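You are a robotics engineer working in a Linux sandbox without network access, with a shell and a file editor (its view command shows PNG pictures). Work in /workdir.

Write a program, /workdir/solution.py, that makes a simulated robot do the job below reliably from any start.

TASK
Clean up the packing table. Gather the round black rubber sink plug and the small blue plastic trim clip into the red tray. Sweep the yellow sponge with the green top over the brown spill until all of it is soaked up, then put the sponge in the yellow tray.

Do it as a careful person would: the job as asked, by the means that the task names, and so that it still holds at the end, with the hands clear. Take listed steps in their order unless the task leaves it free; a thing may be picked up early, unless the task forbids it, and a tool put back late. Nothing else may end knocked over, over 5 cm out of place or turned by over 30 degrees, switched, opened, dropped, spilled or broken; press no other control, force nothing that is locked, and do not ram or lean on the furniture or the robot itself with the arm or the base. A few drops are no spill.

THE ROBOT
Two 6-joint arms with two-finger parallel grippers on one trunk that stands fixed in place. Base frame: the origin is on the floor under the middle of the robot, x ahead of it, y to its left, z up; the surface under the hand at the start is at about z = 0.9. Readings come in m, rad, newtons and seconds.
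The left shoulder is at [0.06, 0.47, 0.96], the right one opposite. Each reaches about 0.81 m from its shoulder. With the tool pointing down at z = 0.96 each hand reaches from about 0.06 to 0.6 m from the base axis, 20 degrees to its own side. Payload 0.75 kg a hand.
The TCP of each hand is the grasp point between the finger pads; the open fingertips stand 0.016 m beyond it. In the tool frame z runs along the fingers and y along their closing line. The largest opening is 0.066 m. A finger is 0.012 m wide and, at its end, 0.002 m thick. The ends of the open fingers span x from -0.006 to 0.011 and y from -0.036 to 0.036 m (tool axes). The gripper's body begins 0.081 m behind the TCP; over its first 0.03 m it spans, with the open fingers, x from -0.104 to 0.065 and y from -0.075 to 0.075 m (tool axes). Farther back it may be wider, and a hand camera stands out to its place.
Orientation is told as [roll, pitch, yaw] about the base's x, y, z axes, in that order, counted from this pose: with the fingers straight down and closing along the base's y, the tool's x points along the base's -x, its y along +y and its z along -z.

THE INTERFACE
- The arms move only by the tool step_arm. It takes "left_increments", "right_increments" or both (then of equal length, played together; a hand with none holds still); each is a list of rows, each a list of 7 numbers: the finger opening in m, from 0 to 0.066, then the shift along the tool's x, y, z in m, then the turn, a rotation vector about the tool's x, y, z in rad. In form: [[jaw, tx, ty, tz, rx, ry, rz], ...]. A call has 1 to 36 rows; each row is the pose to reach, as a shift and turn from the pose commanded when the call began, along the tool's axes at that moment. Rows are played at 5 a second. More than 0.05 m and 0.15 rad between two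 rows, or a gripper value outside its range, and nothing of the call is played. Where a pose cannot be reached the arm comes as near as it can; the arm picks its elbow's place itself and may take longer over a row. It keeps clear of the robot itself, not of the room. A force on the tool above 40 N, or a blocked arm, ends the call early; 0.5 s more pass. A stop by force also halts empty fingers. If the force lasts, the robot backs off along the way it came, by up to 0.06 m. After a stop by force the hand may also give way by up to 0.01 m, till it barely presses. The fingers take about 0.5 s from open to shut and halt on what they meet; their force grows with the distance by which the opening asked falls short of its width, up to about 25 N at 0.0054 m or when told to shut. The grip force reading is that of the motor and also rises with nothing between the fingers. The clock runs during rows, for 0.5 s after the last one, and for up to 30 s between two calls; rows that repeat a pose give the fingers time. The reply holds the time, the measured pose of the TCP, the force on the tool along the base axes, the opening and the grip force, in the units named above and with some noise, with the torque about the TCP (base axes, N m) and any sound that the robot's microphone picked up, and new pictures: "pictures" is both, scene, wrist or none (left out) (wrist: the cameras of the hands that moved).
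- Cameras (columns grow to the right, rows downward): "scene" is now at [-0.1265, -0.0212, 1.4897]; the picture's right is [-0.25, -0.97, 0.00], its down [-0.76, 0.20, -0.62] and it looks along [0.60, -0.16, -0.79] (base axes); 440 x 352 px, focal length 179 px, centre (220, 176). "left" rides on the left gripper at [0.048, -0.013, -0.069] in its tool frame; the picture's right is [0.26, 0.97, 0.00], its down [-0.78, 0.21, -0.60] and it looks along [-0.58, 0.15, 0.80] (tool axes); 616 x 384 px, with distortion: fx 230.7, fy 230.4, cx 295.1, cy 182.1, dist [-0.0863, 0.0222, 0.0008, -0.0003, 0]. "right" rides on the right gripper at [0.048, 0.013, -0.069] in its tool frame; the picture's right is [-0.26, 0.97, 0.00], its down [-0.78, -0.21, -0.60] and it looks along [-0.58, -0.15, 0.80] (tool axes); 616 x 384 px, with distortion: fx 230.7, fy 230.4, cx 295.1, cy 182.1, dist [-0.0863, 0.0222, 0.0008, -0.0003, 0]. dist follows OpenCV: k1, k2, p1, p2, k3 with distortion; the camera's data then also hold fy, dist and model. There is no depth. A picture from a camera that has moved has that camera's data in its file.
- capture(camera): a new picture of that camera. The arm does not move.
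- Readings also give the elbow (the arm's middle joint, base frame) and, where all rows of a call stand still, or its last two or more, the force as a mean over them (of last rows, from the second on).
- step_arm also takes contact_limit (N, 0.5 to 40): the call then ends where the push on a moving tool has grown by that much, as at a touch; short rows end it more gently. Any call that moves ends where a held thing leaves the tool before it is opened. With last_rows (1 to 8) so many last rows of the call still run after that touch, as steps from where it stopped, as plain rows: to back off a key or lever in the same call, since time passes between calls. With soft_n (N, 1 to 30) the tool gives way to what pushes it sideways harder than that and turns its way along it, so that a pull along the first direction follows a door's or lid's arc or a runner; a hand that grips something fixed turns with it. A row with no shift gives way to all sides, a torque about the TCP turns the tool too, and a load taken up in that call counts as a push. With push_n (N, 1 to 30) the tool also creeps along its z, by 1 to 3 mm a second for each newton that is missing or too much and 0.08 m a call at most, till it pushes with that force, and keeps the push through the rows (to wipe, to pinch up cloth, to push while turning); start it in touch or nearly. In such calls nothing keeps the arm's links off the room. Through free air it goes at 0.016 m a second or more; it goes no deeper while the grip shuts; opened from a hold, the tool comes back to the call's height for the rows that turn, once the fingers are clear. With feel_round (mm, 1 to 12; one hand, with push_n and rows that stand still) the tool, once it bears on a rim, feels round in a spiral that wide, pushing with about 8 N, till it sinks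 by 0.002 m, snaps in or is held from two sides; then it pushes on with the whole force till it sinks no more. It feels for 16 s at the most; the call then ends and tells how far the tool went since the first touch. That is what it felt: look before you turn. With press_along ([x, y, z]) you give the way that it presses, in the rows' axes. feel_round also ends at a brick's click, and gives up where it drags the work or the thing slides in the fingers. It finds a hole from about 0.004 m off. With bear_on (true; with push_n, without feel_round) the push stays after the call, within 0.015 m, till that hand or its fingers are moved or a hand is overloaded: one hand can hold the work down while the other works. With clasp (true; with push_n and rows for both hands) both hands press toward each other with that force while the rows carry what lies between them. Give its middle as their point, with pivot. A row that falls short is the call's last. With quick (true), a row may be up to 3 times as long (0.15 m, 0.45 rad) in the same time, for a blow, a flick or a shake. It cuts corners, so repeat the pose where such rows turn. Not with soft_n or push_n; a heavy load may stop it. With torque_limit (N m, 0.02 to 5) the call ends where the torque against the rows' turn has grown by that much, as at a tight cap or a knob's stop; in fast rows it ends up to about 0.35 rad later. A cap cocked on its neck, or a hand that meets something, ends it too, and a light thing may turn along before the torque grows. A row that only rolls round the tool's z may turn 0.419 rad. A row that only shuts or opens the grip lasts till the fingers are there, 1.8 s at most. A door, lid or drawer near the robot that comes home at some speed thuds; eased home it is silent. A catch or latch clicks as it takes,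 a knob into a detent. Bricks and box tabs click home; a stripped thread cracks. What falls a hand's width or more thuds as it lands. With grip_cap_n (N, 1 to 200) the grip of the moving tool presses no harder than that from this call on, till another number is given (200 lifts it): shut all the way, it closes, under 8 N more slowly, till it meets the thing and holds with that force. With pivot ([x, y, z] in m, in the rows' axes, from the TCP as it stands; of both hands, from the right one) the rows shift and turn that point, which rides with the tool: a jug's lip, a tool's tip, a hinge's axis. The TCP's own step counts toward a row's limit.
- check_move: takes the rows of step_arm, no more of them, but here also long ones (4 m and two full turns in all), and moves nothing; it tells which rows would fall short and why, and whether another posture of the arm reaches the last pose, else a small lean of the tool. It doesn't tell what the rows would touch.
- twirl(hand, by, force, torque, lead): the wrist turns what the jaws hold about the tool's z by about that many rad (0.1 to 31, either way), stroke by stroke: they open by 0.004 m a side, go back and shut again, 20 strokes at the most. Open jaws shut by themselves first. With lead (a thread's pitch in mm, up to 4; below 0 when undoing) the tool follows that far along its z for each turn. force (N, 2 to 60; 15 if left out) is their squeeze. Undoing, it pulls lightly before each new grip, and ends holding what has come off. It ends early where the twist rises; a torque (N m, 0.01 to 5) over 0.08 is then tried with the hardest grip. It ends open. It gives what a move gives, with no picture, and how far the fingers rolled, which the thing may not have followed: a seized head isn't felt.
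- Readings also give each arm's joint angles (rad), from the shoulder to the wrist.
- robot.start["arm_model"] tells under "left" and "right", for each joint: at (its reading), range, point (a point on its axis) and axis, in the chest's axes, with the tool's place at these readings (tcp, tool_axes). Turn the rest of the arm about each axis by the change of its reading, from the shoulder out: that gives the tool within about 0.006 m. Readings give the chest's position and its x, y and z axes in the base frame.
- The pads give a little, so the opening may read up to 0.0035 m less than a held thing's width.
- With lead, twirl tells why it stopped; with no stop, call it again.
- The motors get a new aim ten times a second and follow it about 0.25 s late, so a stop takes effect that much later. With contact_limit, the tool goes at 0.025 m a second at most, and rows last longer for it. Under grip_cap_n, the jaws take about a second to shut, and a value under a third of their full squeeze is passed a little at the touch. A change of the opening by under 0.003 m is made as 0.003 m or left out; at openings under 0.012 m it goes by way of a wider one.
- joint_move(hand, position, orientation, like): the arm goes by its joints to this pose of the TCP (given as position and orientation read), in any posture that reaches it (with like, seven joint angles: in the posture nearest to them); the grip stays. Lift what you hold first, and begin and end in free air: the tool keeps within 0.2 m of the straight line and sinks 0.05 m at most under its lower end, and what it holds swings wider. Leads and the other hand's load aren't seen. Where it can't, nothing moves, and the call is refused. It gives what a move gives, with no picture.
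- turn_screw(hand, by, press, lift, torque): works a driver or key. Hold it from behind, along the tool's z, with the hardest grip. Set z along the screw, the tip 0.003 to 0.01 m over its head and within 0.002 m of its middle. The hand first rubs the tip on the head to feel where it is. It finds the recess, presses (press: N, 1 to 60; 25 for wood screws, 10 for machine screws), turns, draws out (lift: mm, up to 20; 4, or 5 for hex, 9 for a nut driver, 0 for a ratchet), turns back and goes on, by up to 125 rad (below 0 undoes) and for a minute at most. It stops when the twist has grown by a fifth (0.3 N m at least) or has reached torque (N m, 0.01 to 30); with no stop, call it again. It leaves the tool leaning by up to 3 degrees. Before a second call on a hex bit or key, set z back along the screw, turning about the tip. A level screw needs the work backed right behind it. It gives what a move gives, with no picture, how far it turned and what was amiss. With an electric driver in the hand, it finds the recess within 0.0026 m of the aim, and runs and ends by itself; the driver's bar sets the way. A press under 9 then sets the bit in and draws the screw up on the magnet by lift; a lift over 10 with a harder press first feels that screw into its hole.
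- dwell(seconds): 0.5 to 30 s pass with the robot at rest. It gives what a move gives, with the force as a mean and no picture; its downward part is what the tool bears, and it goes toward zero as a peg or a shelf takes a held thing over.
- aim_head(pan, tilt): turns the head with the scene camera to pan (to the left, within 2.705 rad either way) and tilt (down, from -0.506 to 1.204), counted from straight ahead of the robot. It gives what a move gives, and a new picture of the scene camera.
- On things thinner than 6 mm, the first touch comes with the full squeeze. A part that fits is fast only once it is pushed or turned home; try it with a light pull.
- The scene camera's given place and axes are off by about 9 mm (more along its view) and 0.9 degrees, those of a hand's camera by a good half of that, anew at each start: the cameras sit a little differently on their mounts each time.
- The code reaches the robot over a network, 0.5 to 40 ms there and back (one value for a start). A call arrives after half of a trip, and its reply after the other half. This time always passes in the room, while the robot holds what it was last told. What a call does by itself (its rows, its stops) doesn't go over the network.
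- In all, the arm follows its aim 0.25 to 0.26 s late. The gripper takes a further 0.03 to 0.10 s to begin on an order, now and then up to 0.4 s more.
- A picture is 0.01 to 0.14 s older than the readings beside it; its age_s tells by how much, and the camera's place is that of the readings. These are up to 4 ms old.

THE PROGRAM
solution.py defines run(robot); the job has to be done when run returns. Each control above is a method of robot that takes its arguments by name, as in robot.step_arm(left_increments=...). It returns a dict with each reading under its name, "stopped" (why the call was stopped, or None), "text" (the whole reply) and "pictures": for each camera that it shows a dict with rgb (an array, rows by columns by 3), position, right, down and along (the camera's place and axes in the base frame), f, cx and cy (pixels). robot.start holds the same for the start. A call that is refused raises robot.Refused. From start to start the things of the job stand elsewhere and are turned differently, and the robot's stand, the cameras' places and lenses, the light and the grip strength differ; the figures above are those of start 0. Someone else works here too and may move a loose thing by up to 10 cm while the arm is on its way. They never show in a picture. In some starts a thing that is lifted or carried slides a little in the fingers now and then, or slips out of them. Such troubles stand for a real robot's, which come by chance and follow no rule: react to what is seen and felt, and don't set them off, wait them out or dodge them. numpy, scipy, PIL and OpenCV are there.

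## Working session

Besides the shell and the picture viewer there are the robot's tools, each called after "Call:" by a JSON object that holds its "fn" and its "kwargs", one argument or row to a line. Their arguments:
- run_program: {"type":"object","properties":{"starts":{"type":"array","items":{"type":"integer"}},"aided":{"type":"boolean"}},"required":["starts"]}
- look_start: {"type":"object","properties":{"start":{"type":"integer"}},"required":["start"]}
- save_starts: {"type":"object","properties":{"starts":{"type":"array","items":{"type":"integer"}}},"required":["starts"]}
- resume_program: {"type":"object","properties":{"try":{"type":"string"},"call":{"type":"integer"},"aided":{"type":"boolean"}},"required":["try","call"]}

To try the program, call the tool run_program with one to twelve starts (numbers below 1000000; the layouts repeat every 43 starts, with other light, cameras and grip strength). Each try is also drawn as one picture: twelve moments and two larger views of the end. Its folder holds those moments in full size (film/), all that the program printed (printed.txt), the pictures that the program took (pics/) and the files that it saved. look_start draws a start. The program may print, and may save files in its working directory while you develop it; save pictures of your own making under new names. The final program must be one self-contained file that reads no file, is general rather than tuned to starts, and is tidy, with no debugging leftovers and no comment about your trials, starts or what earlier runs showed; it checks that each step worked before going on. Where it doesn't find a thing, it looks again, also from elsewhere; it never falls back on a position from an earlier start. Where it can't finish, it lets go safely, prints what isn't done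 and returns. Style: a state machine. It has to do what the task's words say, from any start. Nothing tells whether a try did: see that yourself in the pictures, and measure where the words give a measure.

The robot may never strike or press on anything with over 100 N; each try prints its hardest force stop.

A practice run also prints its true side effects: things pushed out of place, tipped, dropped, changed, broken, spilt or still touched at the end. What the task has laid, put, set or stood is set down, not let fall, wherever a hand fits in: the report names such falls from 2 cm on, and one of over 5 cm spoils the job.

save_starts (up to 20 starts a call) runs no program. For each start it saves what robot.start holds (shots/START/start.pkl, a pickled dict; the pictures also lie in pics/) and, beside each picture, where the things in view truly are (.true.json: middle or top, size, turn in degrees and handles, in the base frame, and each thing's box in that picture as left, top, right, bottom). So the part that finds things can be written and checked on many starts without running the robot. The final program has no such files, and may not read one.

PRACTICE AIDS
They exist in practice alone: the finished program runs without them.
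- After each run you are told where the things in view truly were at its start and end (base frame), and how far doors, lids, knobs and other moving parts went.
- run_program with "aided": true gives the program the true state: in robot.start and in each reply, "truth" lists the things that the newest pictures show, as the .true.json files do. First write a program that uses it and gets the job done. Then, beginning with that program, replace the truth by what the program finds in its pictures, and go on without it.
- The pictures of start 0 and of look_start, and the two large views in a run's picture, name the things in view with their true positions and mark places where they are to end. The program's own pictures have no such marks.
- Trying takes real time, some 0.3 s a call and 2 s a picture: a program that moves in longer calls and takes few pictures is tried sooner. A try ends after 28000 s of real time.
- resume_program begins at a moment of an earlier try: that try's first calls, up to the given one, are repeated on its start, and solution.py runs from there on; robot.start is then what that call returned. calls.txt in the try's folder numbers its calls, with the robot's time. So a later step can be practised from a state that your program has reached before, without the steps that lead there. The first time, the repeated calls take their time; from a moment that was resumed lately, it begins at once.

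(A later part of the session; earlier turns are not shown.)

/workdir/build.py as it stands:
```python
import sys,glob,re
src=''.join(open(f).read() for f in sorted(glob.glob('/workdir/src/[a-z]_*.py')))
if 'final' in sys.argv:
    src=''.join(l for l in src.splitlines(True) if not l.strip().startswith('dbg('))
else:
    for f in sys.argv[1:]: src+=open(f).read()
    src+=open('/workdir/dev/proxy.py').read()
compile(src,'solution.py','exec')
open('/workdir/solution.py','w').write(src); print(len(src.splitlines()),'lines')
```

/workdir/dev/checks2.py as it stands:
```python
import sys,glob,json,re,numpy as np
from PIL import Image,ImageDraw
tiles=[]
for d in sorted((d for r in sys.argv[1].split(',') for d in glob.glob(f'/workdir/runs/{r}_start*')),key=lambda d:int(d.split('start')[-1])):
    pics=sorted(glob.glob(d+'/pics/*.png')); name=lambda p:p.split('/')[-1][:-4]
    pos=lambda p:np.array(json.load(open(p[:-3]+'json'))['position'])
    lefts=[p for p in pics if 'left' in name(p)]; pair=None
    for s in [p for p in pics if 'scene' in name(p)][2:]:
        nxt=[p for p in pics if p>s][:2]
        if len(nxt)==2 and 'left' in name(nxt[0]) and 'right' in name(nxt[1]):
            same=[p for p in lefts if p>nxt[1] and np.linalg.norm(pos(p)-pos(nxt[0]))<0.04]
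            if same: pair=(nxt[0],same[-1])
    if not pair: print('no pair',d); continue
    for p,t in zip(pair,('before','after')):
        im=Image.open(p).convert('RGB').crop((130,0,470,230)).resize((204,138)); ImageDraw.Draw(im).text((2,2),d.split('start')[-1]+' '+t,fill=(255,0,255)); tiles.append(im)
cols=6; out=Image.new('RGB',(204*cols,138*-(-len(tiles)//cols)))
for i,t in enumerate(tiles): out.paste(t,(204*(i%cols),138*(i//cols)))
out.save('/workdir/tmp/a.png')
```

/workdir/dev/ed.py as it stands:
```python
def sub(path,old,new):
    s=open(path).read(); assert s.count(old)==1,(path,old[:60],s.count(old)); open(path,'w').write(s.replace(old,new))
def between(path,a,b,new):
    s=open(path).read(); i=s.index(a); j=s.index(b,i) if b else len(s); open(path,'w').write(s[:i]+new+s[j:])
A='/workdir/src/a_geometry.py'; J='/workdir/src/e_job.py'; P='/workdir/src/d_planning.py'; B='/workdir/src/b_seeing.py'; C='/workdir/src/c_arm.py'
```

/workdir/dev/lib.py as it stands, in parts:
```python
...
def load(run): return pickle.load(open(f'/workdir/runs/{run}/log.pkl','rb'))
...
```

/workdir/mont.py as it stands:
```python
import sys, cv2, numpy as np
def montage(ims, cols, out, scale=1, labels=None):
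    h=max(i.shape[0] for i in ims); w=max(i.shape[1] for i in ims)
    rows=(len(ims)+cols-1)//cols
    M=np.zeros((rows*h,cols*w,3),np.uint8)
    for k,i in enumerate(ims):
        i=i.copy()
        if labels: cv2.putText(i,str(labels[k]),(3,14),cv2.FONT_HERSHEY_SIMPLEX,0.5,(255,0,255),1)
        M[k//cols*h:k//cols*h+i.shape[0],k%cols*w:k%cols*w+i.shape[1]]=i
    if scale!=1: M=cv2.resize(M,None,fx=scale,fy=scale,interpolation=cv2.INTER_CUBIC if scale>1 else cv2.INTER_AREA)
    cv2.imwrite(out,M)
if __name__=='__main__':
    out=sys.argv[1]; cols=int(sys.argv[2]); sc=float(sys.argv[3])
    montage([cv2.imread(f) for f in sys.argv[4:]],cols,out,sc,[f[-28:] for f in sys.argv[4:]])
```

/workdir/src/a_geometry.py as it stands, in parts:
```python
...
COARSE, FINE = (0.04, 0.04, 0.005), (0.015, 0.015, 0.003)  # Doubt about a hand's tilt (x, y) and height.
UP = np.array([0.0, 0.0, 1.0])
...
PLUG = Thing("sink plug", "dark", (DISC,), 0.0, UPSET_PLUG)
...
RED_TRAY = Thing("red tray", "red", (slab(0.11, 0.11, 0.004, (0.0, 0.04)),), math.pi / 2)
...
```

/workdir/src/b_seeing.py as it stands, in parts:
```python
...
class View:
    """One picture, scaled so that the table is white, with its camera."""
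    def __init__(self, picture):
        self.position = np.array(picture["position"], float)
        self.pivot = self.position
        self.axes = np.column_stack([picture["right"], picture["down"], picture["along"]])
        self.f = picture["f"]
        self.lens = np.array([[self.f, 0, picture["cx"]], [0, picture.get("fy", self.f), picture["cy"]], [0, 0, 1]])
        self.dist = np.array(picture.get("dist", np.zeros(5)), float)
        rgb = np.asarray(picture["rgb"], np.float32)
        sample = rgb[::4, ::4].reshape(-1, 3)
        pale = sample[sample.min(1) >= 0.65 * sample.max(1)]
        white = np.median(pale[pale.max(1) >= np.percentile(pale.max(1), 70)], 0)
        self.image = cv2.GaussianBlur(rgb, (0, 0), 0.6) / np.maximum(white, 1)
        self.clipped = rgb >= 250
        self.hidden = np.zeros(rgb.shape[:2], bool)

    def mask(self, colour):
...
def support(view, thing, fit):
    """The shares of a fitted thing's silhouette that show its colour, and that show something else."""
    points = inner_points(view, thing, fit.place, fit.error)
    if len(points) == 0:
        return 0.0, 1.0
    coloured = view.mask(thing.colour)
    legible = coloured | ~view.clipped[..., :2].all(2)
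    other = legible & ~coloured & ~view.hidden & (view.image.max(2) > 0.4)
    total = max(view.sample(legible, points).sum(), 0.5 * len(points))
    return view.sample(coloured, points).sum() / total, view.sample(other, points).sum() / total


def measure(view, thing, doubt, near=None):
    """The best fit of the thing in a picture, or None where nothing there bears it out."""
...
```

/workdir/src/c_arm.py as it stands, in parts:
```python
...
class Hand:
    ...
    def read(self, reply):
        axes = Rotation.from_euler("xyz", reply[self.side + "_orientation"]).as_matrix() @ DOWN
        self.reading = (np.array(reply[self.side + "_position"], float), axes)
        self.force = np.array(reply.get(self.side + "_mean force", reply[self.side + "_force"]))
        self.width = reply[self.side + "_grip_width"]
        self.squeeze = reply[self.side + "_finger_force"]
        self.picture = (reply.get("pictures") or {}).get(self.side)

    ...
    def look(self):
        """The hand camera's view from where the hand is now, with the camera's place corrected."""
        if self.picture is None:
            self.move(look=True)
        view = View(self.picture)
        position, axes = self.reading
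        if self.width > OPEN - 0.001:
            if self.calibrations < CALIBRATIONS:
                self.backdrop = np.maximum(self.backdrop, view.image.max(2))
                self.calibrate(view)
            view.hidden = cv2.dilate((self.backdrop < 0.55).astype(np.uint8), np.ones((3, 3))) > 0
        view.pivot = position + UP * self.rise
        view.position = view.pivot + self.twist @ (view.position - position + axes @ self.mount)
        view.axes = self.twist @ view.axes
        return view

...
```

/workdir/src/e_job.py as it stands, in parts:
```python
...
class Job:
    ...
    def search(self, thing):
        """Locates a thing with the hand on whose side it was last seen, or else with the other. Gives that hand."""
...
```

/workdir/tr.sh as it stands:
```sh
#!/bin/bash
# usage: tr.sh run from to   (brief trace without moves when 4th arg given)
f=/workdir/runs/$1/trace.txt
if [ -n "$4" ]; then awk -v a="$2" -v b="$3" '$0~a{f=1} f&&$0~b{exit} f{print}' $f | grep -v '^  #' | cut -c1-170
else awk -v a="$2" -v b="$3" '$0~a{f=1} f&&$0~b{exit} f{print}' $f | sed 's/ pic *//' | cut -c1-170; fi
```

```bash
cd /workdir; python3 dev/checks2.py 064; ./tr.sh 064_start332 'STATE SET_DOWN' 'STATE FIND_TRAY' | head -120
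```

```text
STATE SET_DOWN_PART
  #17 l t=32.9 n=13 p=[0.4965, 0.0698, 0.9784] o=[-0.026, -0.409, -0.731] F=[19.73, -16.6, 2.85] w=0.044 ff=11.6
    fit red tray [0.5604 0.0113 1.8426] err [-0.1 -0.3] 0.0 match 0.31 misfit 0.13 shown 0.24 belied 0.02
SETBACK the red tray is not where it was
STATE SET_DOWN_PART
  #18 l t=34.3 n=4 p=[0.4963, 0.0697, 0.9786] o=[-0.026, -0.409, -0.731] F=[15.82, -13.15, 1.45] w=0.044 ff=11.4
    fit red tray [0.5603 0.0115 1.8423] err [-0.1 -0.3] 0.0 match 0.31 misfit 0.12 shown 0.24 belied 0.02
SETBACK the red tray is not where it was
STATE SET_DOWN_PART
  #19 l t=35.9 n=5 p=[0.4831, 0.0819, 1.0354] o=[-0.025, -0.386, -0.735] F=[-2.51, 2.88, -9.15] w=0.044 ff=11.3
    fit red tray [0.5488 0.0192 1.8431] err [0.9 1.5] -0.0014 match 0.21 misfit 0.29 shown 0.28 belied 0.01
    see red tray  [0.5488 0.0192 1.8431] twist [ 2.5  0.1 -0. ] rise 0.0009
  #20 l t=37.7 n=6 p=[0.4935, 0.0726, 1.0011] o=[-0.025, -0.454, -0.731] F=[7.56, -5.83, 6.72] w=0.044 ff=11.6
    fit red tray [0.5496 0.0193 1.8479] err [-0.   0.4] 0.0002 match 0.17 misfit 0.39 shown 0.32 belied 0.02
    see red tray  [0.5496 0.0193 1.8479] twist [ 2.4  0.5 -0. ] rise 0.0010
    choose: slack 0.0316 room 0.0005 cost -0.0052
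  #21 l t=40.8 n=10 p=[0.5698, 0.0107, 0.9984] o=[-0.047, -0.832, -0.487] F=[-15.87, 16.2, -2.85] w=0.044 ff=11.6
  #22 l t=41.8 n=2 p=[0.5693, 0.008, 0.9796] o=[-0.047, -0.751, -0.48] F=[-23.0, 23.1, -5.0] w=0.044 ff=10.9
  #23 l t=42.9 n=3 p=[0.5719, 0.006, 0.9635] o=[-0.051, -0.779, -0.48] F=[12.06, -11.47, 4.98] w=0.044 ff=11.4
  #24 l t=44.0 n=3 p=[0.5699, 0.0086, 0.9503] o=[-0.049, -0.766, -0.473] F=[14.45, -14.23, 3.0] w=0.044 ff=11.2
  #25 l t=45.1 n=3 p=[0.5688, 0.0087, 0.9498] o=[-0.056, -0.758, -0.466] F=[-16.63, 16.57, -2.52] w=0.044 ff=11.3
  #26 l t=46.3 n=3 p=[0.5687, 0.008, 0.9382] o=[-0.04, -0.742, -0.487] F=[-20.66, 20.18, -3.05] w=0.044 ff=11.9
  #27 l t=47.4 n=3 p=[0.5706, 0.0067, 0.9372] o=[-0.045, -0.752, -0.48] F=[-9.75, 9.44, 1.95] w=0.044 ff=11.2
  #28 l t=48.5 n=3 p=[0.571, 0.0065, 0.9352] o=[-0.047, -0.757, -0.48] F=[1.51, -1.86, 4.29] w=0.044 ff=11.1
  #29 l t=49.6 n=3 p=[0.5712, 0.0059, 0.9332] o=[-0.049, -0.759, -0.478] F=[4.77, -5.65, 6.3] w=0.044 ff=11.7
  #30 l t=50.8 n=3 p=[0.5722, 0.0055, 0.9322] o=[-0.049, -0.766, -0.478] F=[-0.53, 0.53, 6.32] w=0.044 ff=11.2
  #31 l t=51.9 n=3 p=[0.5732, 0.0048, 0.9319] o=[-0.051, -0.775, -0.478] F=[4.78, -4.94, 8.92] w=0.044 ff=11.6
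  #32 l t=53.0 n=3 p=[0.5741, 0.0045, 0.9307] o=[-0.052, -0.782, -0.478] F=[9.16, -9.28, 10.17] w=0.044 ff=11.2
  #33 l t=53.9 n=2 p=[0.5741, 0.0045, 0.9303] o=[-0.052, -0.782, -0.478] F=[10.3, -8.7, 8.4] w=0.044 ff=11.4
    lowered, off [ 0.0041 -0.0034  0.0008 -0.0027  0.0348 -0.0053]
  #34 l t=55.2 n=3 p=[0.5737, 0.0055, 0.9281] o=[-0.06, -0.777, -0.464] F=[7.98, -7.56, 8.16] w=0.051 ff=0.0
  #35 l t=56.6 n=4 p=[0.5719, 0.0074, 0.9678] o=[-0.056, -0.806, -0.48] F=[-3.1, 3.9, -9.1] w=0.051 ff=0.1
  #36 l t=57.5 n=1 p=[0.5722, 0.0072, 0.9709] o=[-0.054, -0.813, -0.485] F=[9.82, -9.93, -3.39] w=0.0659 ff=0.0
STATE FIND_PART
  #37 l t=60.0 n=10 p=[0.4846, 0.078, 1.0416] o=[-0.016, -0.407, -0.737] F=[11.53, -11.32, 1.1] w=0.0659 ff=0.1
    fit red tray [0.5509 0.0164 1.8192] err [-0.6 -1.6] 0.0019 match 0.83 misfit 0.36 shown 0.90 belied 0.01
    see red tray  [0.5509 0.0164 1.8192] twist [ 1.9 -1.1 -0. ] rise 0.0029
    in tray? sink plug [ 0.5882 -0.0057  0.    ] 0.94 beyond -0.0218
STATE FIND_PART
  #38 l t=61.5 n=4 p=[0.4828, 0.0781, 1.0391] o=[-0.022, -0.402, -0.735] F=[20.82, -19.81, 8.11] w=0.0659 ff=0.0
    fit red tray [0.551  0.0168 0.25  ] err [ 0.1 -0.1] -0.0001 match 0.88 misfit 0.35 shown 0.90 belied 0.01
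    see red tray  [0.551  0.0168 0.25  ] twist [ 1.9 -1.2 -0. ] rise 0.0028
  #39 l t=64.7 n=13 p=[0.3055, 0.1162, 1.0804] o=[0.0, 0.03, 0.0] F=[13.24, -17.34, 7.85] w=0.0659 ff=0.0
  #40 l t=67.8 n=13 p=[0.4369, 0.252, 1.0408] o=[-0.028, 0.012, -0.525] F=[-7.62, 3.72, -0.97] w=0.0659 ff=0.0
    fit trim clip [0.451  0.2367 2.7432] err [-0.3 -0.7] 0.0036 match 0.81 misfit 0.43 shown 0.84 belied 0.14
    see trim clip  [0.451  0.2367 2.7432] twist [ 1.6 -1.9  0. ] rise 0.0064
    hands left left left left
STATE PICK_PART
    choose: slack 0.0350 room 0.0602 cost 0.0001
  #41 l t=70.0 n=6 p=[0.4528, 0.2362, 0.9899] o=[-0.024, 0.019, -0.403] F=[4.4, -2.3, 7.0] w=0.0659 ff=0.1
    fit trim clip [0.4507 0.2381 2.7368] err [-0.  -0.3] 0.0002 match 0.86 misfit 0.38 shown 0.87 belied 0.10
    see trim clip  [0.4507 0.2381 2.7368] twist [ 1.6 -2.2  0. ] rise 0.0066
    choose: slack 0.0350 room 0.0614 cost 0.0001
  #42 l t=71.7 n=4 p=[0.4501, 0.2372, 0.95] o=[-0.03, 0.022, -0.405] F=[3.8, -3.7, 7.1] w=0.0659 ff=0.0
    fit trim clip [0.4494 0.2383 9.0225] err [-0.1 -0.2] -0.0038 match 0.83 misfit 0.54 shown 0.86 belied 0.08
    see trim clip  [0.4494 0.2383 9.0225] twist [ 1.5 -2.4  0. ] rise 0.0029
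  #43 l t=73.8 n=1 p=[0.4493, 0.2378, 0.9471] o=[-0.028, 0.031, -0.405] F=[0.32, -0.17, 4.14] w=0.0421 ff=0.0
  #44 l t=75.0 n=3 p=[0.4511, 0.2385, 0.9398] o=[-0.036, 0.023, -0.405] F=[3.58, -2.64, 6.4] w=0.0421 ff=0.1
  #45 l t=76.1 n=3 p=[0.4497, 0.2382, 0.9307] o=[-0.042, 0.024, -0.403] F=[3.53, -3.02, 6.31] w=0.0421 ff=0.1
  #46 l t=77.2 n=3 p=[0.4491, 0.2387, 0.9204] o=[-0.042, 0.029, -0.41] F=[4.0, -2.95, 6.19] w=0.0421 ff=0.0
  #47 l t=78.3 n=3 p=[0.4498, 0.2384, 0.9169] o=[-0.04, 0.029, -0.411] F=[4.95, -3.23, 10.49] w=0.0421 ff=0.0
  #48 l t=79.5 n=3 p=[0.4498, 0.2384, 0.9168] o=[-0.04, 0.025, -0.41] F=[9.76, -5.97, 17.18] w=0.0418 ff=0.0
  #49 l t=80.4 n=2 p=[0.4498, 0.2385, 0.9169] o=[-0.04, 0.026, -0.41] F=[1.6, -1.1, 9.1] w=0.0418 ff=0.1
    lowered, off [ 0.0004  0.0002  0.0038 -0.0043  0.0019  0.0009]
  #50 l t=82.5 n=3 p=[0.4519, 0.2429, 0.9167] o=[-0.035, 0.026, -0.405] F=[3.95, -0.88, 9.17] w=0.0208 ff=13.0{'grip_cap_n': 15}  
  #51 l t=83.4 n=2 p=[0.449, 0.2418, 0.9169] o=[-0.04, 0.037, -0.407] F=[-6.9, 5.5, -1.1] w=0.0211 ff=4.2{'grip_cap_n': 4}  
STATE SET_DOWN_PART
  #52 l t=86.6 n=13 p=[0.491, 0.0743, 0.9971] o=[-0.038, -0.443, -0.726] F=[-16.93, 15.24, -5.11] w=0.0211 ff=4.1
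    fit red tray [0.5504 0.0175 1.8252] err [0.3 1.5] -0.0029 match 0.48 misfit 0.35 shown 0.64 belied 0.01
    see red tray  [0.5504 0.0175 1.8252] twist [ 1.9 -0.9 -0. ] rise 0.0000
    choose: slack 0.0290 room 0.0005 cost -0.0109
  #53 l t=90.1 n=12 p=[0.538, 0.0255, 0.9915] o=[0.023, -0.735, -1.295] F=[-22.5, 15.0, -4.8] w=0.0211 ff=3.8
  #54 l t=91.0 n=2 p=[0.5408, 0.0252, 0.9727] o=[-0.023, -0.667, -1.304] F=[-27.3, 18.4, -7.2] w=0.0211 ff=3.8
  #55 l t=92.2 n=3 p=[0.5414, 0.0236, 0.9404] o=[-0.033, -0.684, -1.279] F=[24.46, -17.81, 1.52] w=0.0211 ff=4.0
  #56 l t=93.3 n=3 p=[0.5399, 0.025, 0.9342] o=[-0.026, -0.681, -1.295] F=[24.53, -17.61, 1.52] w=0.0211 ff=3.9
  #57 l t=94.4 n=3 p=[0.5402, 0.0263, 0.9328] o=[-0.019, -0.673, -1.304] F=[-5.61, 3.55, -4.14] w=0.0211 ff=3.8
  #58 l t=95.5 n=3 p=[0.5402, 0.026, 0.9333] o=[-0.019, -0.676, -1.303] F=[-18.27, 12.75, -3.5] w=0.0211 ff=3.6
  #59 l t=96.7 n=3 p=[0.5405, 0.025, 0.9324] o=[-0.026, -0.674, -1.3] F=[-24.14, 16.18, -2.92] w=0.0211 ff=4.2
  #60 l t=97.8 n=3 p=[0.5409, 0.0244, 0.9306] o=[-0.03, -0.67, -1.297] F=[-23.92, 17.22, -2.52] w=0.0211 ff=3.5
  #61 l t=98.9 n=3 p=[0.5419, 0.0239, 0.9305] o=[-0.026, -0.674, -1.299] F=[1.8, -1.15, 5.81] w=0.0211 ff=3.8
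  #62 l t=100.0 n=3 p=[0.5424, 0.0227, 0.9292] o=[-0.021, -0.679, -1.3] F=[6.64, -4.4, 7.69] w=0.0211 ff=3.6
  #63 l t=101.2 n=3 p=[0.5424, 0.0223, 0.9263] o=[-0.021, -0.682, -1.3] F=[8.81, -4.93, 9.46] w=0.0208 ff=3.4
  #64 l t=102.3 n=3 p=[0.5427, 0.0218, 0.9262] o=[-0.019, -0.687, -1.302] F=[9.85, -6.08, 11.47] w=0.0208 ff=3.9
  #65 l t=103.2 n=2 p=[0.5427, 0.0218, 0.9262] o=[-0.021, -0.689, -1.301] F=[14.7, -8.2, 11.6] w=0.0208 ff=3.7
    lowered, off [ 0.0024 -0.003   0.0034 -0.0038  0.0218  0.0098]
  #66 l t=105.4 n=3 p=[0.543, 0.0218, 0.9267] o=[-0.019, -0.689, -1.302] F=[-6.04, 4.56, -1.0] w=0.0281 ff=0.3
  #67 l t=106.7 n=4 p=[0.5421, 0.0229, 0.9685] o=[-0.009, -0.724, -1.275] F=[-4.4, 2.8, -8.9] w=0.0278 ff=0.0
  #68 l t=107.6 n=1 p=[0.5422, 0.0228, 0.9715] o=[-0.005, -0.73, -1.276] F=[9.76, -6.75, -3.43] w=0.0659 ff=0.0
STATE FIND_PART
  #69 l t=110.6 n=12 p=[0.482, 0.0814, 1.0394] o=[-0.019, -0.396, -0.738] F=[6.58, -5.17, -3.75] w=0.0659 ff=0.3
    fit red tray [0.5488 0.0154 1.8186] err [-0.  -0.4] 0.0029 match 0.84 misfit 0.29 shown 0.87 belied 0.02
    see red tray  [0.5488 0.0154 1.8186] twist [ 1.9 -1.3  0. ] rise 0.0029
    in tray? trim clip [0.5476 0.0128 2.2689] 0.77 beyond -0.0192
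```

View /workdir/tmp/a.png

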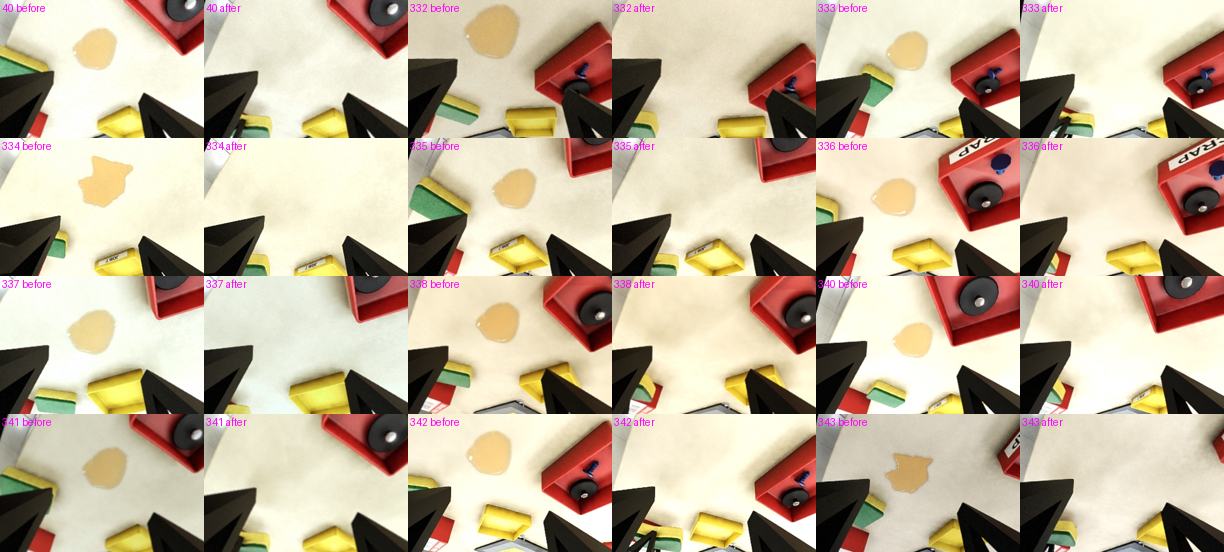

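```bash
cd /workdir; ls runs/064_start332 runs/064_start332/pics | head -60; cat dev/checks2.py; ls dev
```

```text
runs/064_start332:
calls.txt
film
film.png
log.pkl
pics
printed.txt
solution.py
trace.txt

runs/064_start332/pics:
000_left.json
000_left.png
000_right.json
000_right.png
000_scene.json
000_scene.png
001_left.json
001_left.png
002_right.json
002_right.png
004_scene.json
004_scene.png
005_left.json
005_left.png
006_left.json
006_left.png
008_left.json
008_left.png
009_left.json
009_left.png
021_left.json
021_left.png
023_left.json
023_left.png
024_left.json
024_left.png
025_left.json
025_left.png
046_left.json
046_left.png
047_left.json
047_left.png
048_left.json
048_left.png
050_left.json
050_left.png
051_left.json
051_left.png
053_left.json
053_left.png
065_left.json
065_left.png
086_left.json
086_left.png
089_right.json
089_right.png
091_right.json
091_right.png
092_right.json
import sys,glob,json,re,numpy as np
from PIL import Image,ImageDraw
tiles=[]
for d in sorted((d for r in sys.argv[1].split(',') for d in glob.glob(f'/workdir/runs/{r}_start*')),key=lambda d:int(d.split('start')[-1])):
    pics=sorted(glob.glob(d+'/pics/*.png')); name=lambda p:p.split('/')[-1][:-4]
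    pos=lambda p:np.array(json.load(open(p[:-3]+'json'))['position'])
    lefts=[p for p in pics if 'left' in name(p)]; pair=None
    for s in [p for p in pics if 'scene' in name(p)][2:]:
        nxt=[p for p in pics if p>s][:2]
        if len(nxt)==2 and 'left' in name(nxt[0]) and 'right' in name(nxt[1]):
            same=[p for p in lefts if p>nxt[1] and np.linalg.norm(pos(p)-pos(nxt[0]))<0.04]
            if same: pair=(nxt[0],same[-1])
    if not pair: print('no pair',d); continue
    for p,t in zip(pair,('before','after')):
        im=Image.open(p).convert('RGB').crop((130,0,470,230)).resize((204,138)); ImageDraw.Draw(im).text((2,2),d.split('start')[-1]+' '+t,fill=(255,0,255)); tiles.append(im)
cols=6; out=Image.new('RGB',(204*cols,138*-(-len(tiles)//cols)))
for i,t in enumerate(tiles): out.paste(t,(204*(i%cols),138*(i//cols)))
out.save('/workdir/tmp/a.png')
base0.py
base1.py
checks.py
checks2.py
core.py
d1.py
d10.py
d11.py
d2.py
d3.py
d4.py
d5.py
d6.py
d7.py
d8.py
d9.py
ed.py
exp10.py
exp11.py
exp12.py
exp13.py
exp14.py
exp15.py
exp16.py
exp17.py
exp18.py
exp19.py
exp20.py
exp21.py
exp22.py
exp23.py
exp3.py
exp4.py
exp5.py
exp6.py
exp7.py
exp8.py
exp9.py
explib.py
heads.py
inject.py
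kin.py
lev.py
lib.py
lint.py
lv.py
mk11.py
pics.py
proxy.py
sag.py
side.py
sp1.py
sp2.py
spilldata.py
stow.py
sum.py
t1.py
t2.py
tab11.py
tips.py
truth.py
vis1.py
wiped.py
```

```bash
cd /workdir; python3 -c "
from PIL import Image
import glob
a=[Image.open('runs/064_start332/pics/%s_left.png'%n).convert('RGB') for n in ('021','024')]
ps=sorted(glob.glob('runs/064_start335/pics/*left.png')); print([p.split('/')[-1] for p in ps])
o=Image.new('RGB',(1232,384)); o.paste(a[0],(0,0)); o.paste(a[1],(616,0)); o.save('tmp/b.png')
"; grep -h "fit red tray" runs/06[0-4]*/trace.txt | sed 's/.*shown \([0-9.]*\) belied \([0-9.]*\)/\1 \2/' | sort -n | head -30; grep "in tray?" runs/064_start335/trace.txt; cat dev/lib.py
```

```text
['000_left.png', '001_left.png', '005_left.png', '006_left.png', '008_left.png', '009_left.png', '022_left.png', '040_left.png', '041_left.png', '043_left.png', '044_left.png', '046_left.png', '047_left.png', '060_left.png', '076_left.png', '082_left.png', '087_left.png', '135_left.png', '138_left.png', '140_left.png']
0.13 0.00
0.13 0.00
0.14 0.00
0.15 0.00
0.18 0.00
0.20 0.00
0.22 0.00
0.23 0.00
0.23 0.01
0.23 0.01
0.24 0.01
0.24 0.02
0.24 0.02
0.24 0.03
0.26 0.02
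0.27 0.09
0.28 0.01
0.28 0.05
0.29 0.01
0.29 0.07
0.31 0.01
0.31 0.01
0.32 0.01
0.32 0.02
0.34 0.08
0.36 0.05
0.36 0.06
0.37 0.01
0.40 0.01
0.40 0.01
    in tray? sink plug [0.5871 0.1908 0.    ] 0.89 beyond 0.1287
    in tray? sink plug [ 0.7534 -0.2516  0.    ] 0.32 beyond 0.4060
    in tray? sink plug [ 0.1661 -0.0879  0.    ] 0.11 beyond 0.3122
    in tray? sink plug [0.3655 0.076  0.    ] 0.98 beyond -0.0206
    in tray? trim clip [0.3396 0.1167 3.6652] 0.63 beyond -0.0155
import sys,pickle,glob; sys.path.insert(0,'/workdir')
for f in sorted(glob.glob('/workdir/src/[a-z]_*.py')): exec(compile(open(f).read(),f,'exec'))
from mont import montage
np.set_printoptions(precision=4,suppress=True,linewidth=200)
def dbg(*a): pass
class Fake:
    def __init__(s,log): s.start=log[0][2]
def load(run): return pickle.load(open(f'/workdir/runs/{run}/log.pkl','rb'))
def true(r,thing):
    for t in r.get('truth',[]):
        if t['name']==thing.name or (t['name']=='parts tray' and 'tray' in thing.name and abs(t['size'][0]-2*thing.size[0])<0.003):
            return np.r_[t['centre'][:2],np.radians(t.get('yaw',0))]
S=(0,1,2,4,5,6,7,8,9,10,11,12)
def overlay(pic,v,th,f,half=110,z=2):
    b=min(candidates(v,th)[:3],key=lambda b:distance(b.place,f.place)); u,w=b.contour.mean(0).astype(int)
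    im=np.ascontiguousarray(np.pad(pic['rgb'],((half,half),(half,half),(0,0)))[w:w+2*half,u:u+2*half,::-1]); im=cv2.resize(im,None,fx=z,fy=z,interpolation=cv2.INTER_CUBIC)
    for part in th.placed(f.place):
        sil=v.silhouette(part,f.error); px=cv2.projectPoints(np.c_[sil,np.ones(len(sil))],np.zeros(3),np.zeros(3),v.lens,v.dist)[0][:,0]
        cv2.polylines(im,[np.round(((px-[u-half,w-half])+0.5)*z-0.5).astype(np.int32)],True,(0,0,255),1)
    for e in v.edge(b.contour,len(th.parts)==1): cv2.circle(im,tuple(np.round((e-[u-half,w-half]+0.5)*z-0.5).astype(int)),0,(255,0,0))
    return im
```

View /workdir/tmp/b.png

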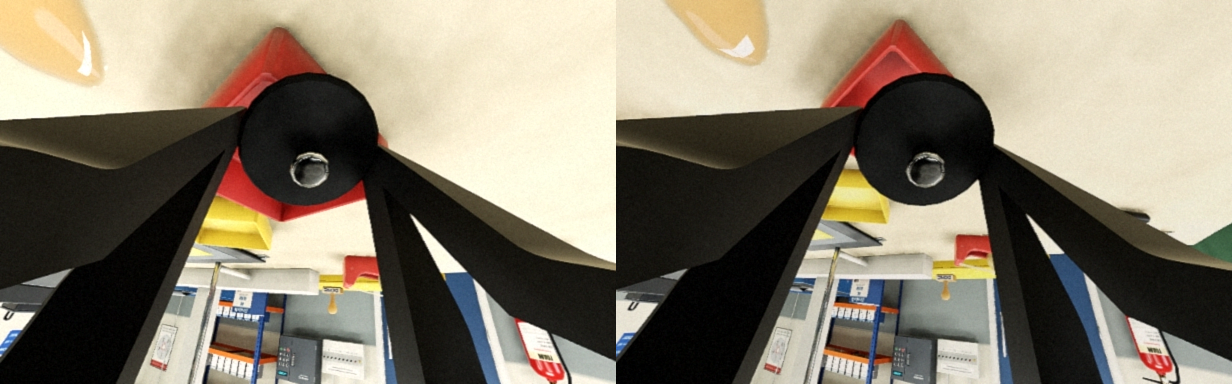

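```bash
cd /workdir; python3 - <<'E'
import glob,re
for f in sorted(glob.glob('runs/0[5-6]*/trace.txt')):
    L=open(f).read().splitlines(); st=''
    for i,l in enumerate(L):
        if l.startswith('STATE'): st=l
        m=re.search(r'fit red tray.*shown ([\d.]+) belied ([\d.]+)',l)
        if m and float(m[1])<0.36: print(f.split('/')[1],st[6:],l[16:].strip(),'|',L[i+1][:45].strip())
E
```

```text
050_start22 MAP_SPILL [0.4308 0.0803 0.4781] err [-0.1 -0.3] 0.0021 match 0.31 misfit 0.17 shown 0.22 belied 0.00 | spill left [ 0.4284 -0.0603] [0.064 0.078
050_start22 MAP_SPILL [0.4111 0.1032 3.6579] err [-0.9 -0.6] 0.002 match 0.24 misfit 0.31 shown 0.20 belied 0.01 | spill right [ 0.4148 -0.0391] [0.06  0.07
050_start86 MAP_SPILL [0.322  0.021  1.5075] err [-0.6 -0.3] -0.0002 match 0.17 misfit 0.19 shown 0.03 belied 0.00 | spill left [ 0.3729 -0.1106] [0.064 0.076
050_start86 CHECK_SPILL [ 0.3222  0.0213 -0.0641] err [-0.6 -0.3] -0.0002 match 0.16 misfit 0.19 shown 0.04 belied 0.00 | remains 0
050_start89 MAP_SPILL [0.4281 0.1405 1.1171] err [-1.   0.3] -0.0004 match 0.24 misfit 0.20 shown 0.12 belied 0.02 | spill left [ 0.3727 -0.0598] [0.064 0.076
050_start89 CHECK_SPILL [0.4276 0.1404 1.1195] err [-1.   0.4] -0.0002 match 0.28 misfit 0.19 shown 0.16 belied 0.03 | remains 0
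056_start220 SET_DOWN_PART [0.4295 0.0737 1.3365] err [-0.4 -0.2] -0.0001 match 0.34 misfit 0.11 shown 0.35 belied 0.05 | see red tray  [0.4295 0.0737 1.3365] twis
056_start221 MAP_SPILL [0.3405 0.1605 1.5426] err [-0.2 -0.2] 0.0012 match 0.23 misfit 0.15 shown 0.18 belied 0.00 | spill right [ 0.3674 -0.0084] [0.074 0.09
056_start224 MAP_SPILL [0.507  0.0506 2.183 ] err [ 0.3 -0.6] 0.002 match 0.41 misfit 0.28 shown 0.30 belied 0.01 | see red tray  [0.507  0.0506 2.183 ] twis
056_start227 MAP_SPILL [0.3902 0.0334 2.2032] err [-0.9 -0.5] 0.0011 match 0.38 misfit 0.28 shown 0.32 belied 0.01 | see red tray  [0.3902 0.0334 2.2032] twis
056_start227 MAP_SPILL [0.3876 0.0478 0.6579] err [-0.7 -0.5] 0.001 match 0.42 misfit 0.31 shown 0.28 belied 0.01 | see red tray  [0.3876 0.0478 0.6579] twis
056_start227 CHECK_SPILL [0.3914 0.0352 0.6604] err [-0.5 -0.1] 0.0001 match 0.35 misfit 0.27 shown 0.26 belied 0.00 | see red tray  [0.3914 0.0352 0.6604] twis
056_start229 MAP_SPILL [ 0.4611  0.0284 -0.17  ] err [-0.9  0.2] -0.0003 match 0.21 misfit 0.14 shown 0.04 belied 0.00 | spill left [ 0.429  -0.1598] [0.074 0.096
056_start229 CHECK_SPILL [ 0.4615  0.0292 -0.1777] err [-0.6  0.1] -0.0001 match 0.21 misfit 0.15 shown 0.04 belied 0.01 | remains 0
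057_start231 MAP_SPILL [0.3735 0.0307 0.3342] err [-1.4 -0.7] -0.0034 match 0.33 misfit 0.21 shown 0.27 belied 0.00 | see red tray  [0.3735 0.0307 0.3342] twis
057_start231 MAP_SPILL [0.3615 0.0311 0.3739] err [ 0.4 -0.6] 0.0019 match 0.32 misfit 0.13 shown 0.28 belied 0.06 | see red tray  [0.3615 0.0311 0.3739] twis
057_start234 MAP_SPILL [0.3734 0.1361 0.0369] err [-0.6  1.9] -0.0015 match 0.14 misfit 0.31 shown 0.28 belied 0.00 | see red tray  [0.3734 0.1361 0.0369] twis
057_start235 MAP_SPILL [0.4128 0.0785 2.3396] err [ 0.1 -0.6] -0.0007 match 0.28 misfit 0.29 shown 0.15 belied 0.01 | spill left [ 0.3742 -0.1156] [0.078 0.098
057_start235 MAP_SPILL [0.4133 0.0882 0.7459] err [-0.8 -0.6] 0.0006 match 0.47 misfit 0.30 shown 0.33 belied 0.01 | see red tray  [0.4133 0.0882 0.7459] twis
057_start235 CHECK_SPILL [0.409  0.0782 0.7698] err [-0.2 -0.2] -0.0027 match 0.20 misfit 0.24 shown 0.05 belied 0.00 | remains 0
057_start239 MAP_SPILL [0.3782 0.0832 0.5653] err [-0.6 -0.3] -0.0029 match 0.24 misfit 0.29 shown 0.14 belied 0.00 | spill left [ 0.4175 -0.0762] [0.066 0.078
057_start240 MAP_SPILL [0.4062 0.0749 1.013 ] err [-0.3 -0.2] -0.0067 match 0.30 misfit 0.29 shown 0.17 belied 0.00 | spill left [ 0.4214 -0.0795] [0.066 0.08
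057_start240 CHECK_SPILL [0.4107 0.0846 2.7102] err [-0.8  0.7] 0.0006 match 0.17 misfit 0.30 shown 0.09 belied 0.00 | remains 0
057_start258 MAP_SPILL [0.3235 0.0193 1.5016] err [-0.5 -0.3] -0.0002 match 0.14 misfit 0.18 shown 0.03 belied 0.00 | spill left [ 0.3746 -0.1107] [0.064 0.074
057_start258 CHECK_SPILL [ 0.3237  0.0188 -0.0668] err [-0.3 -0.2] -0.0001 match 0.22 misfit 0.18 shown 0.08 belied 0.00 | remains 0
061_start27 MAP_SPILL [0.4028 0.0802 1.7434] err [-0.9 -0.5] 0.0004 match 0.34 misfit 0.17 shown 0.23 belied 0.01 | spill left [ 0.4183 -0.0631] [0.064 0.076
061_start27 CHECK_SPILL [0.4024 0.0825 1.757 ] err [-0.9 -0.4] -0.0001 match 0.27 misfit 0.14 shown 0.15 belied 0.00 | remains 0
061_start30 MAP_SPILL [0.4215 0.086  1.1491] err [-0.6  0.1] -0.005 match 0.43 misfit 0.24 shown 0.32 belied 0.01 | see red tray  [0.4215 0.086  1.1491] twis
061_start30 MAP_SPILL [0.4233 0.0851 1.127 ] err [ 1.  -0.8] 0.0034 match 0.27 misfit 0.24 shown 0.29 belied 0.07 | see red tray  [0.4233 0.0851 1.127 ] twis
061_start30 CHECK_SPILL [0.424  0.0884 1.1885] err [-0.5 -0.3] 0.0012 match 0.30 misfit 0.27 shown 0.18 belied 0.00 | remains 0
062_start200 MAP_SPILL [ 0.4819 -0.1332  1.6583] err [ 0.1 -0.5] 0.0021 match 0.35 misfit 0.27 shown 0.26 belied 0.02 | see red tray  [ 0.4819 -0.1332  1.6583] t
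064_start332 SET_DOWN_PART [0.5604 0.0113 1.8426] err [-0.1 -0.3] 0.0 match 0.31 misfit 0.13 shown 0.24 belied 0.02 | SETBACK the red tray is not where it was
064_start332 SET_DOWN_PART [0.5603 0.0115 1.8423] err [-0.1 -0.3] 0.0 match 0.31 misfit 0.12 shown 0.24 belied 0.02 | SETBACK the red tray is not where it was
064_start332 SET_DOWN_PART [0.5488 0.0192 1.8431] err [0.9 1.5] -0.0014 match 0.21 misfit 0.29 shown 0.28 belied 0.01 | see red tray  [0.5488 0.0192 1.8431] twis
064_start332 SET_DOWN_PART [0.5496 0.0193 1.8479] err [-0.   0.4] 0.0002 match 0.17 misfit 0.39 shown 0.32 belied 0.02 | see red tray  [0.5496 0.0193 1.8479] twis
064_start335 MAP_SPILL [0.3637 0.0992 1.1443] err [-1.5  0.9] -0.0013 match 0.21 misfit 0.29 shown 0.14 belied 0.00 | spill left [ 0.3777 -0.0562] [0.066 0.076
064_start335 MAP_SPILL [0.3453 0.1118 1.1956] err [-0.2  0.7] 0.0013 match 0.17 misfit 0.17 shown 0.23 belied 0.00 | spill right [ 0.369  -0.0485] [0.062 0.07
064_start335 CHECK_SPILL [0.3621 0.0987 1.1451] err [-1.5  0.6] -0.0036 match 0.28 misfit 0.30 shown 0.20 belied 0.00 | remains 0
064_start337 MAP_SPILL [0.3958 0.1379 1.2979] err [-1.1  0.3] 0.004 match 0.19 misfit 0.33 shown 0.13 belied 0.00 | spill left [ 0.416  -0.0176] [0.064 0.076
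064_start337 MAP_SPILL [0.4015 0.1669 1.258 ] err [ 0.  -0.1] 0.0004 match 0.38 misfit 0.17 shown 0.31 belied 0.01 | see red tray  [0.4015 0.1669 1.258 ] twis
064_start337 CHECK_SPILL [0.3948 0.137  2.8697] err [-1.1  0.3] 0.0025 match 0.22 misfit 0.35 shown 0.13 belied 0.00 | remains 0
064_start340 CHECK_SPILL [0.3666 0.0146 1.2076] err [-0.1 -0.2] -0.0006 match 0.38 misfit 0.18 shown 0.31 belied 0.01 | see red tray  [0.3666 0.0146 1.2076] twis
064_start341 MAP_SPILL [0.3755 0.0849 1.8657] err [-1.1 -0.2] 0.0003 match 0.32 misfit 0.20 shown 0.23 belied 0.01 | spill left [ 0.3769 -0.0543] [0.064 0.076
064_start341 MAP_SPILL [0.3743 0.0976 0.2862] err [ 0.2 -0.3] 0.0022 match 0.22 misfit 0.14 shown 0.28 belied 0.05 | see red tray  [0.3743 0.0976 0.2862] twis
064_start341 CHECK_SPILL [0.3743 0.0849 1.8645] err [-1.  -0.2] -0.0007 match 0.35 misfit 0.17 shown 0.24 belied 0.01 | remains 0
064_start342 SET_DOWN_PART [ 0.5041 -0.0119  1.7444] err [-0.1 -0.2] -0.0 match 0.26 misfit 0.06 shown 0.34 belied 0.08 | see red tray  [ 0.5041 -0.0119  1.7444] t
064_start343 CHECK_SPILL [0.4627 0.0792 2.0625] err [-0.3 -0.6] -0.0013 match 0.32 misfit 0.23 shown 0.24 belied 0.03 | remains 0
064_start40 MAP_SPILL [0.382  0.0904 0.2043] err [-0.9 -0.5] 0.0003 match 0.30 misfit 0.15 shown 0.22 belied 0.00 | spill left [ 0.3764 -0.0559] [0.064 0.076
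064_start40 MAP_SPILL [0.3782 0.0982 1.7716] err [-0.4 -0.1] 0.0003 match 0.45 misfit 0.18 shown 0.27 belied 0.09 | see red tray  [0.3782 0.0982 1.7716] twis
064_start40 CHECK_SPILL [0.381  0.0904 1.7748] err [-1.  -0.4] -0.0008 match 0.34 misfit 0.16 shown 0.29 belied 0.01 | see red tray  [0.381  0.0904 1.7748] twis
```

```bash
cd /workdir; cp -r src tmp/src_ctx9; python3 - <<'E'
exec(open('/workdir/dev/ed.py').read())
sub(B,"""        self.clipped = rgb >= 250
""","""        self.clipped = rgb >= 250
        self.illegible = self.clipped[..., :2].all(2)
""")
sub(B,"legible = coloured | ~view.clipped[..., :2].all(2)","legible = coloured | ~view.illegible")
sub(C,"""        view.pivot = position + UP * self.rise
""","""        if self.load is PLUG:  # It covers the middle of the picture.
            view.illegible |= view.mask("dark")
        view.pivot = position + UP * self.rise
""")
E
cat > dev/d12.py <<'E'
exec(open('/workdir/dev/lib.py').read())
import json
from PIL import Image
def dbg(*a): print(*a)
def pic(run,n):
    j=json.load(open(f'/workdir/runs/{run}/pics/{n}.json')); j['rgb']=np.array(Image.open(f'/workdir/runs/{run}/pics/{n}.png').convert('RGB')); return j
for n in ('021_left','024_left','025_left'):
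    for ill in (0,1):
        v=View(pic('064_start332',n))
        if ill: v.illegible|=v.mask('dark')
        f=measure(v,RED_TRAY,FINE,np.array([0.55,0.017,1.84])); print(n,ill,f is not None)
E
python3 dev/d12.py; python3 build.py
```

```text
    fit red tray [0.5582 0.0108 1.8856] err [-0.3 -0.9] -0.0 match 0.33 misfit 0.13 shown 0.22 belied 0.02
021_left 0 False
    fit red tray [0.5582 0.0108 1.8856] err [-0.3 -0.9] -0.0 match 0.33 misfit 0.13 shown 0.44 belied 0.04
021_left 1 True
    fit red tray [ 0.5359  0.0269 -1.2945] err [0.6 0.5] -0.0023 match 0.22 misfit 0.29 shown 0.30 belied 0.01
024_left 0 True
    fit red tray [ 0.5359  0.0269 -1.2945] err [0.6 0.5] -0.0023 match 0.22 misfit 0.29 shown 0.60 belied 0.03
024_left 1 True
    fit red tray [ 0.5377  0.0268 -1.2895] err [0.  0.4] -0.0005 match 0.19 misfit 0.36 shown 0.34 belied 0.01
025_left 0 True
    fit red tray [ 0.5377  0.0268 -1.2895] err [0.  0.4] -0.0005 match 0.19 misfit 0.36 shown 0.68 belied 0.02
025_left 1 True
1573 lines
```

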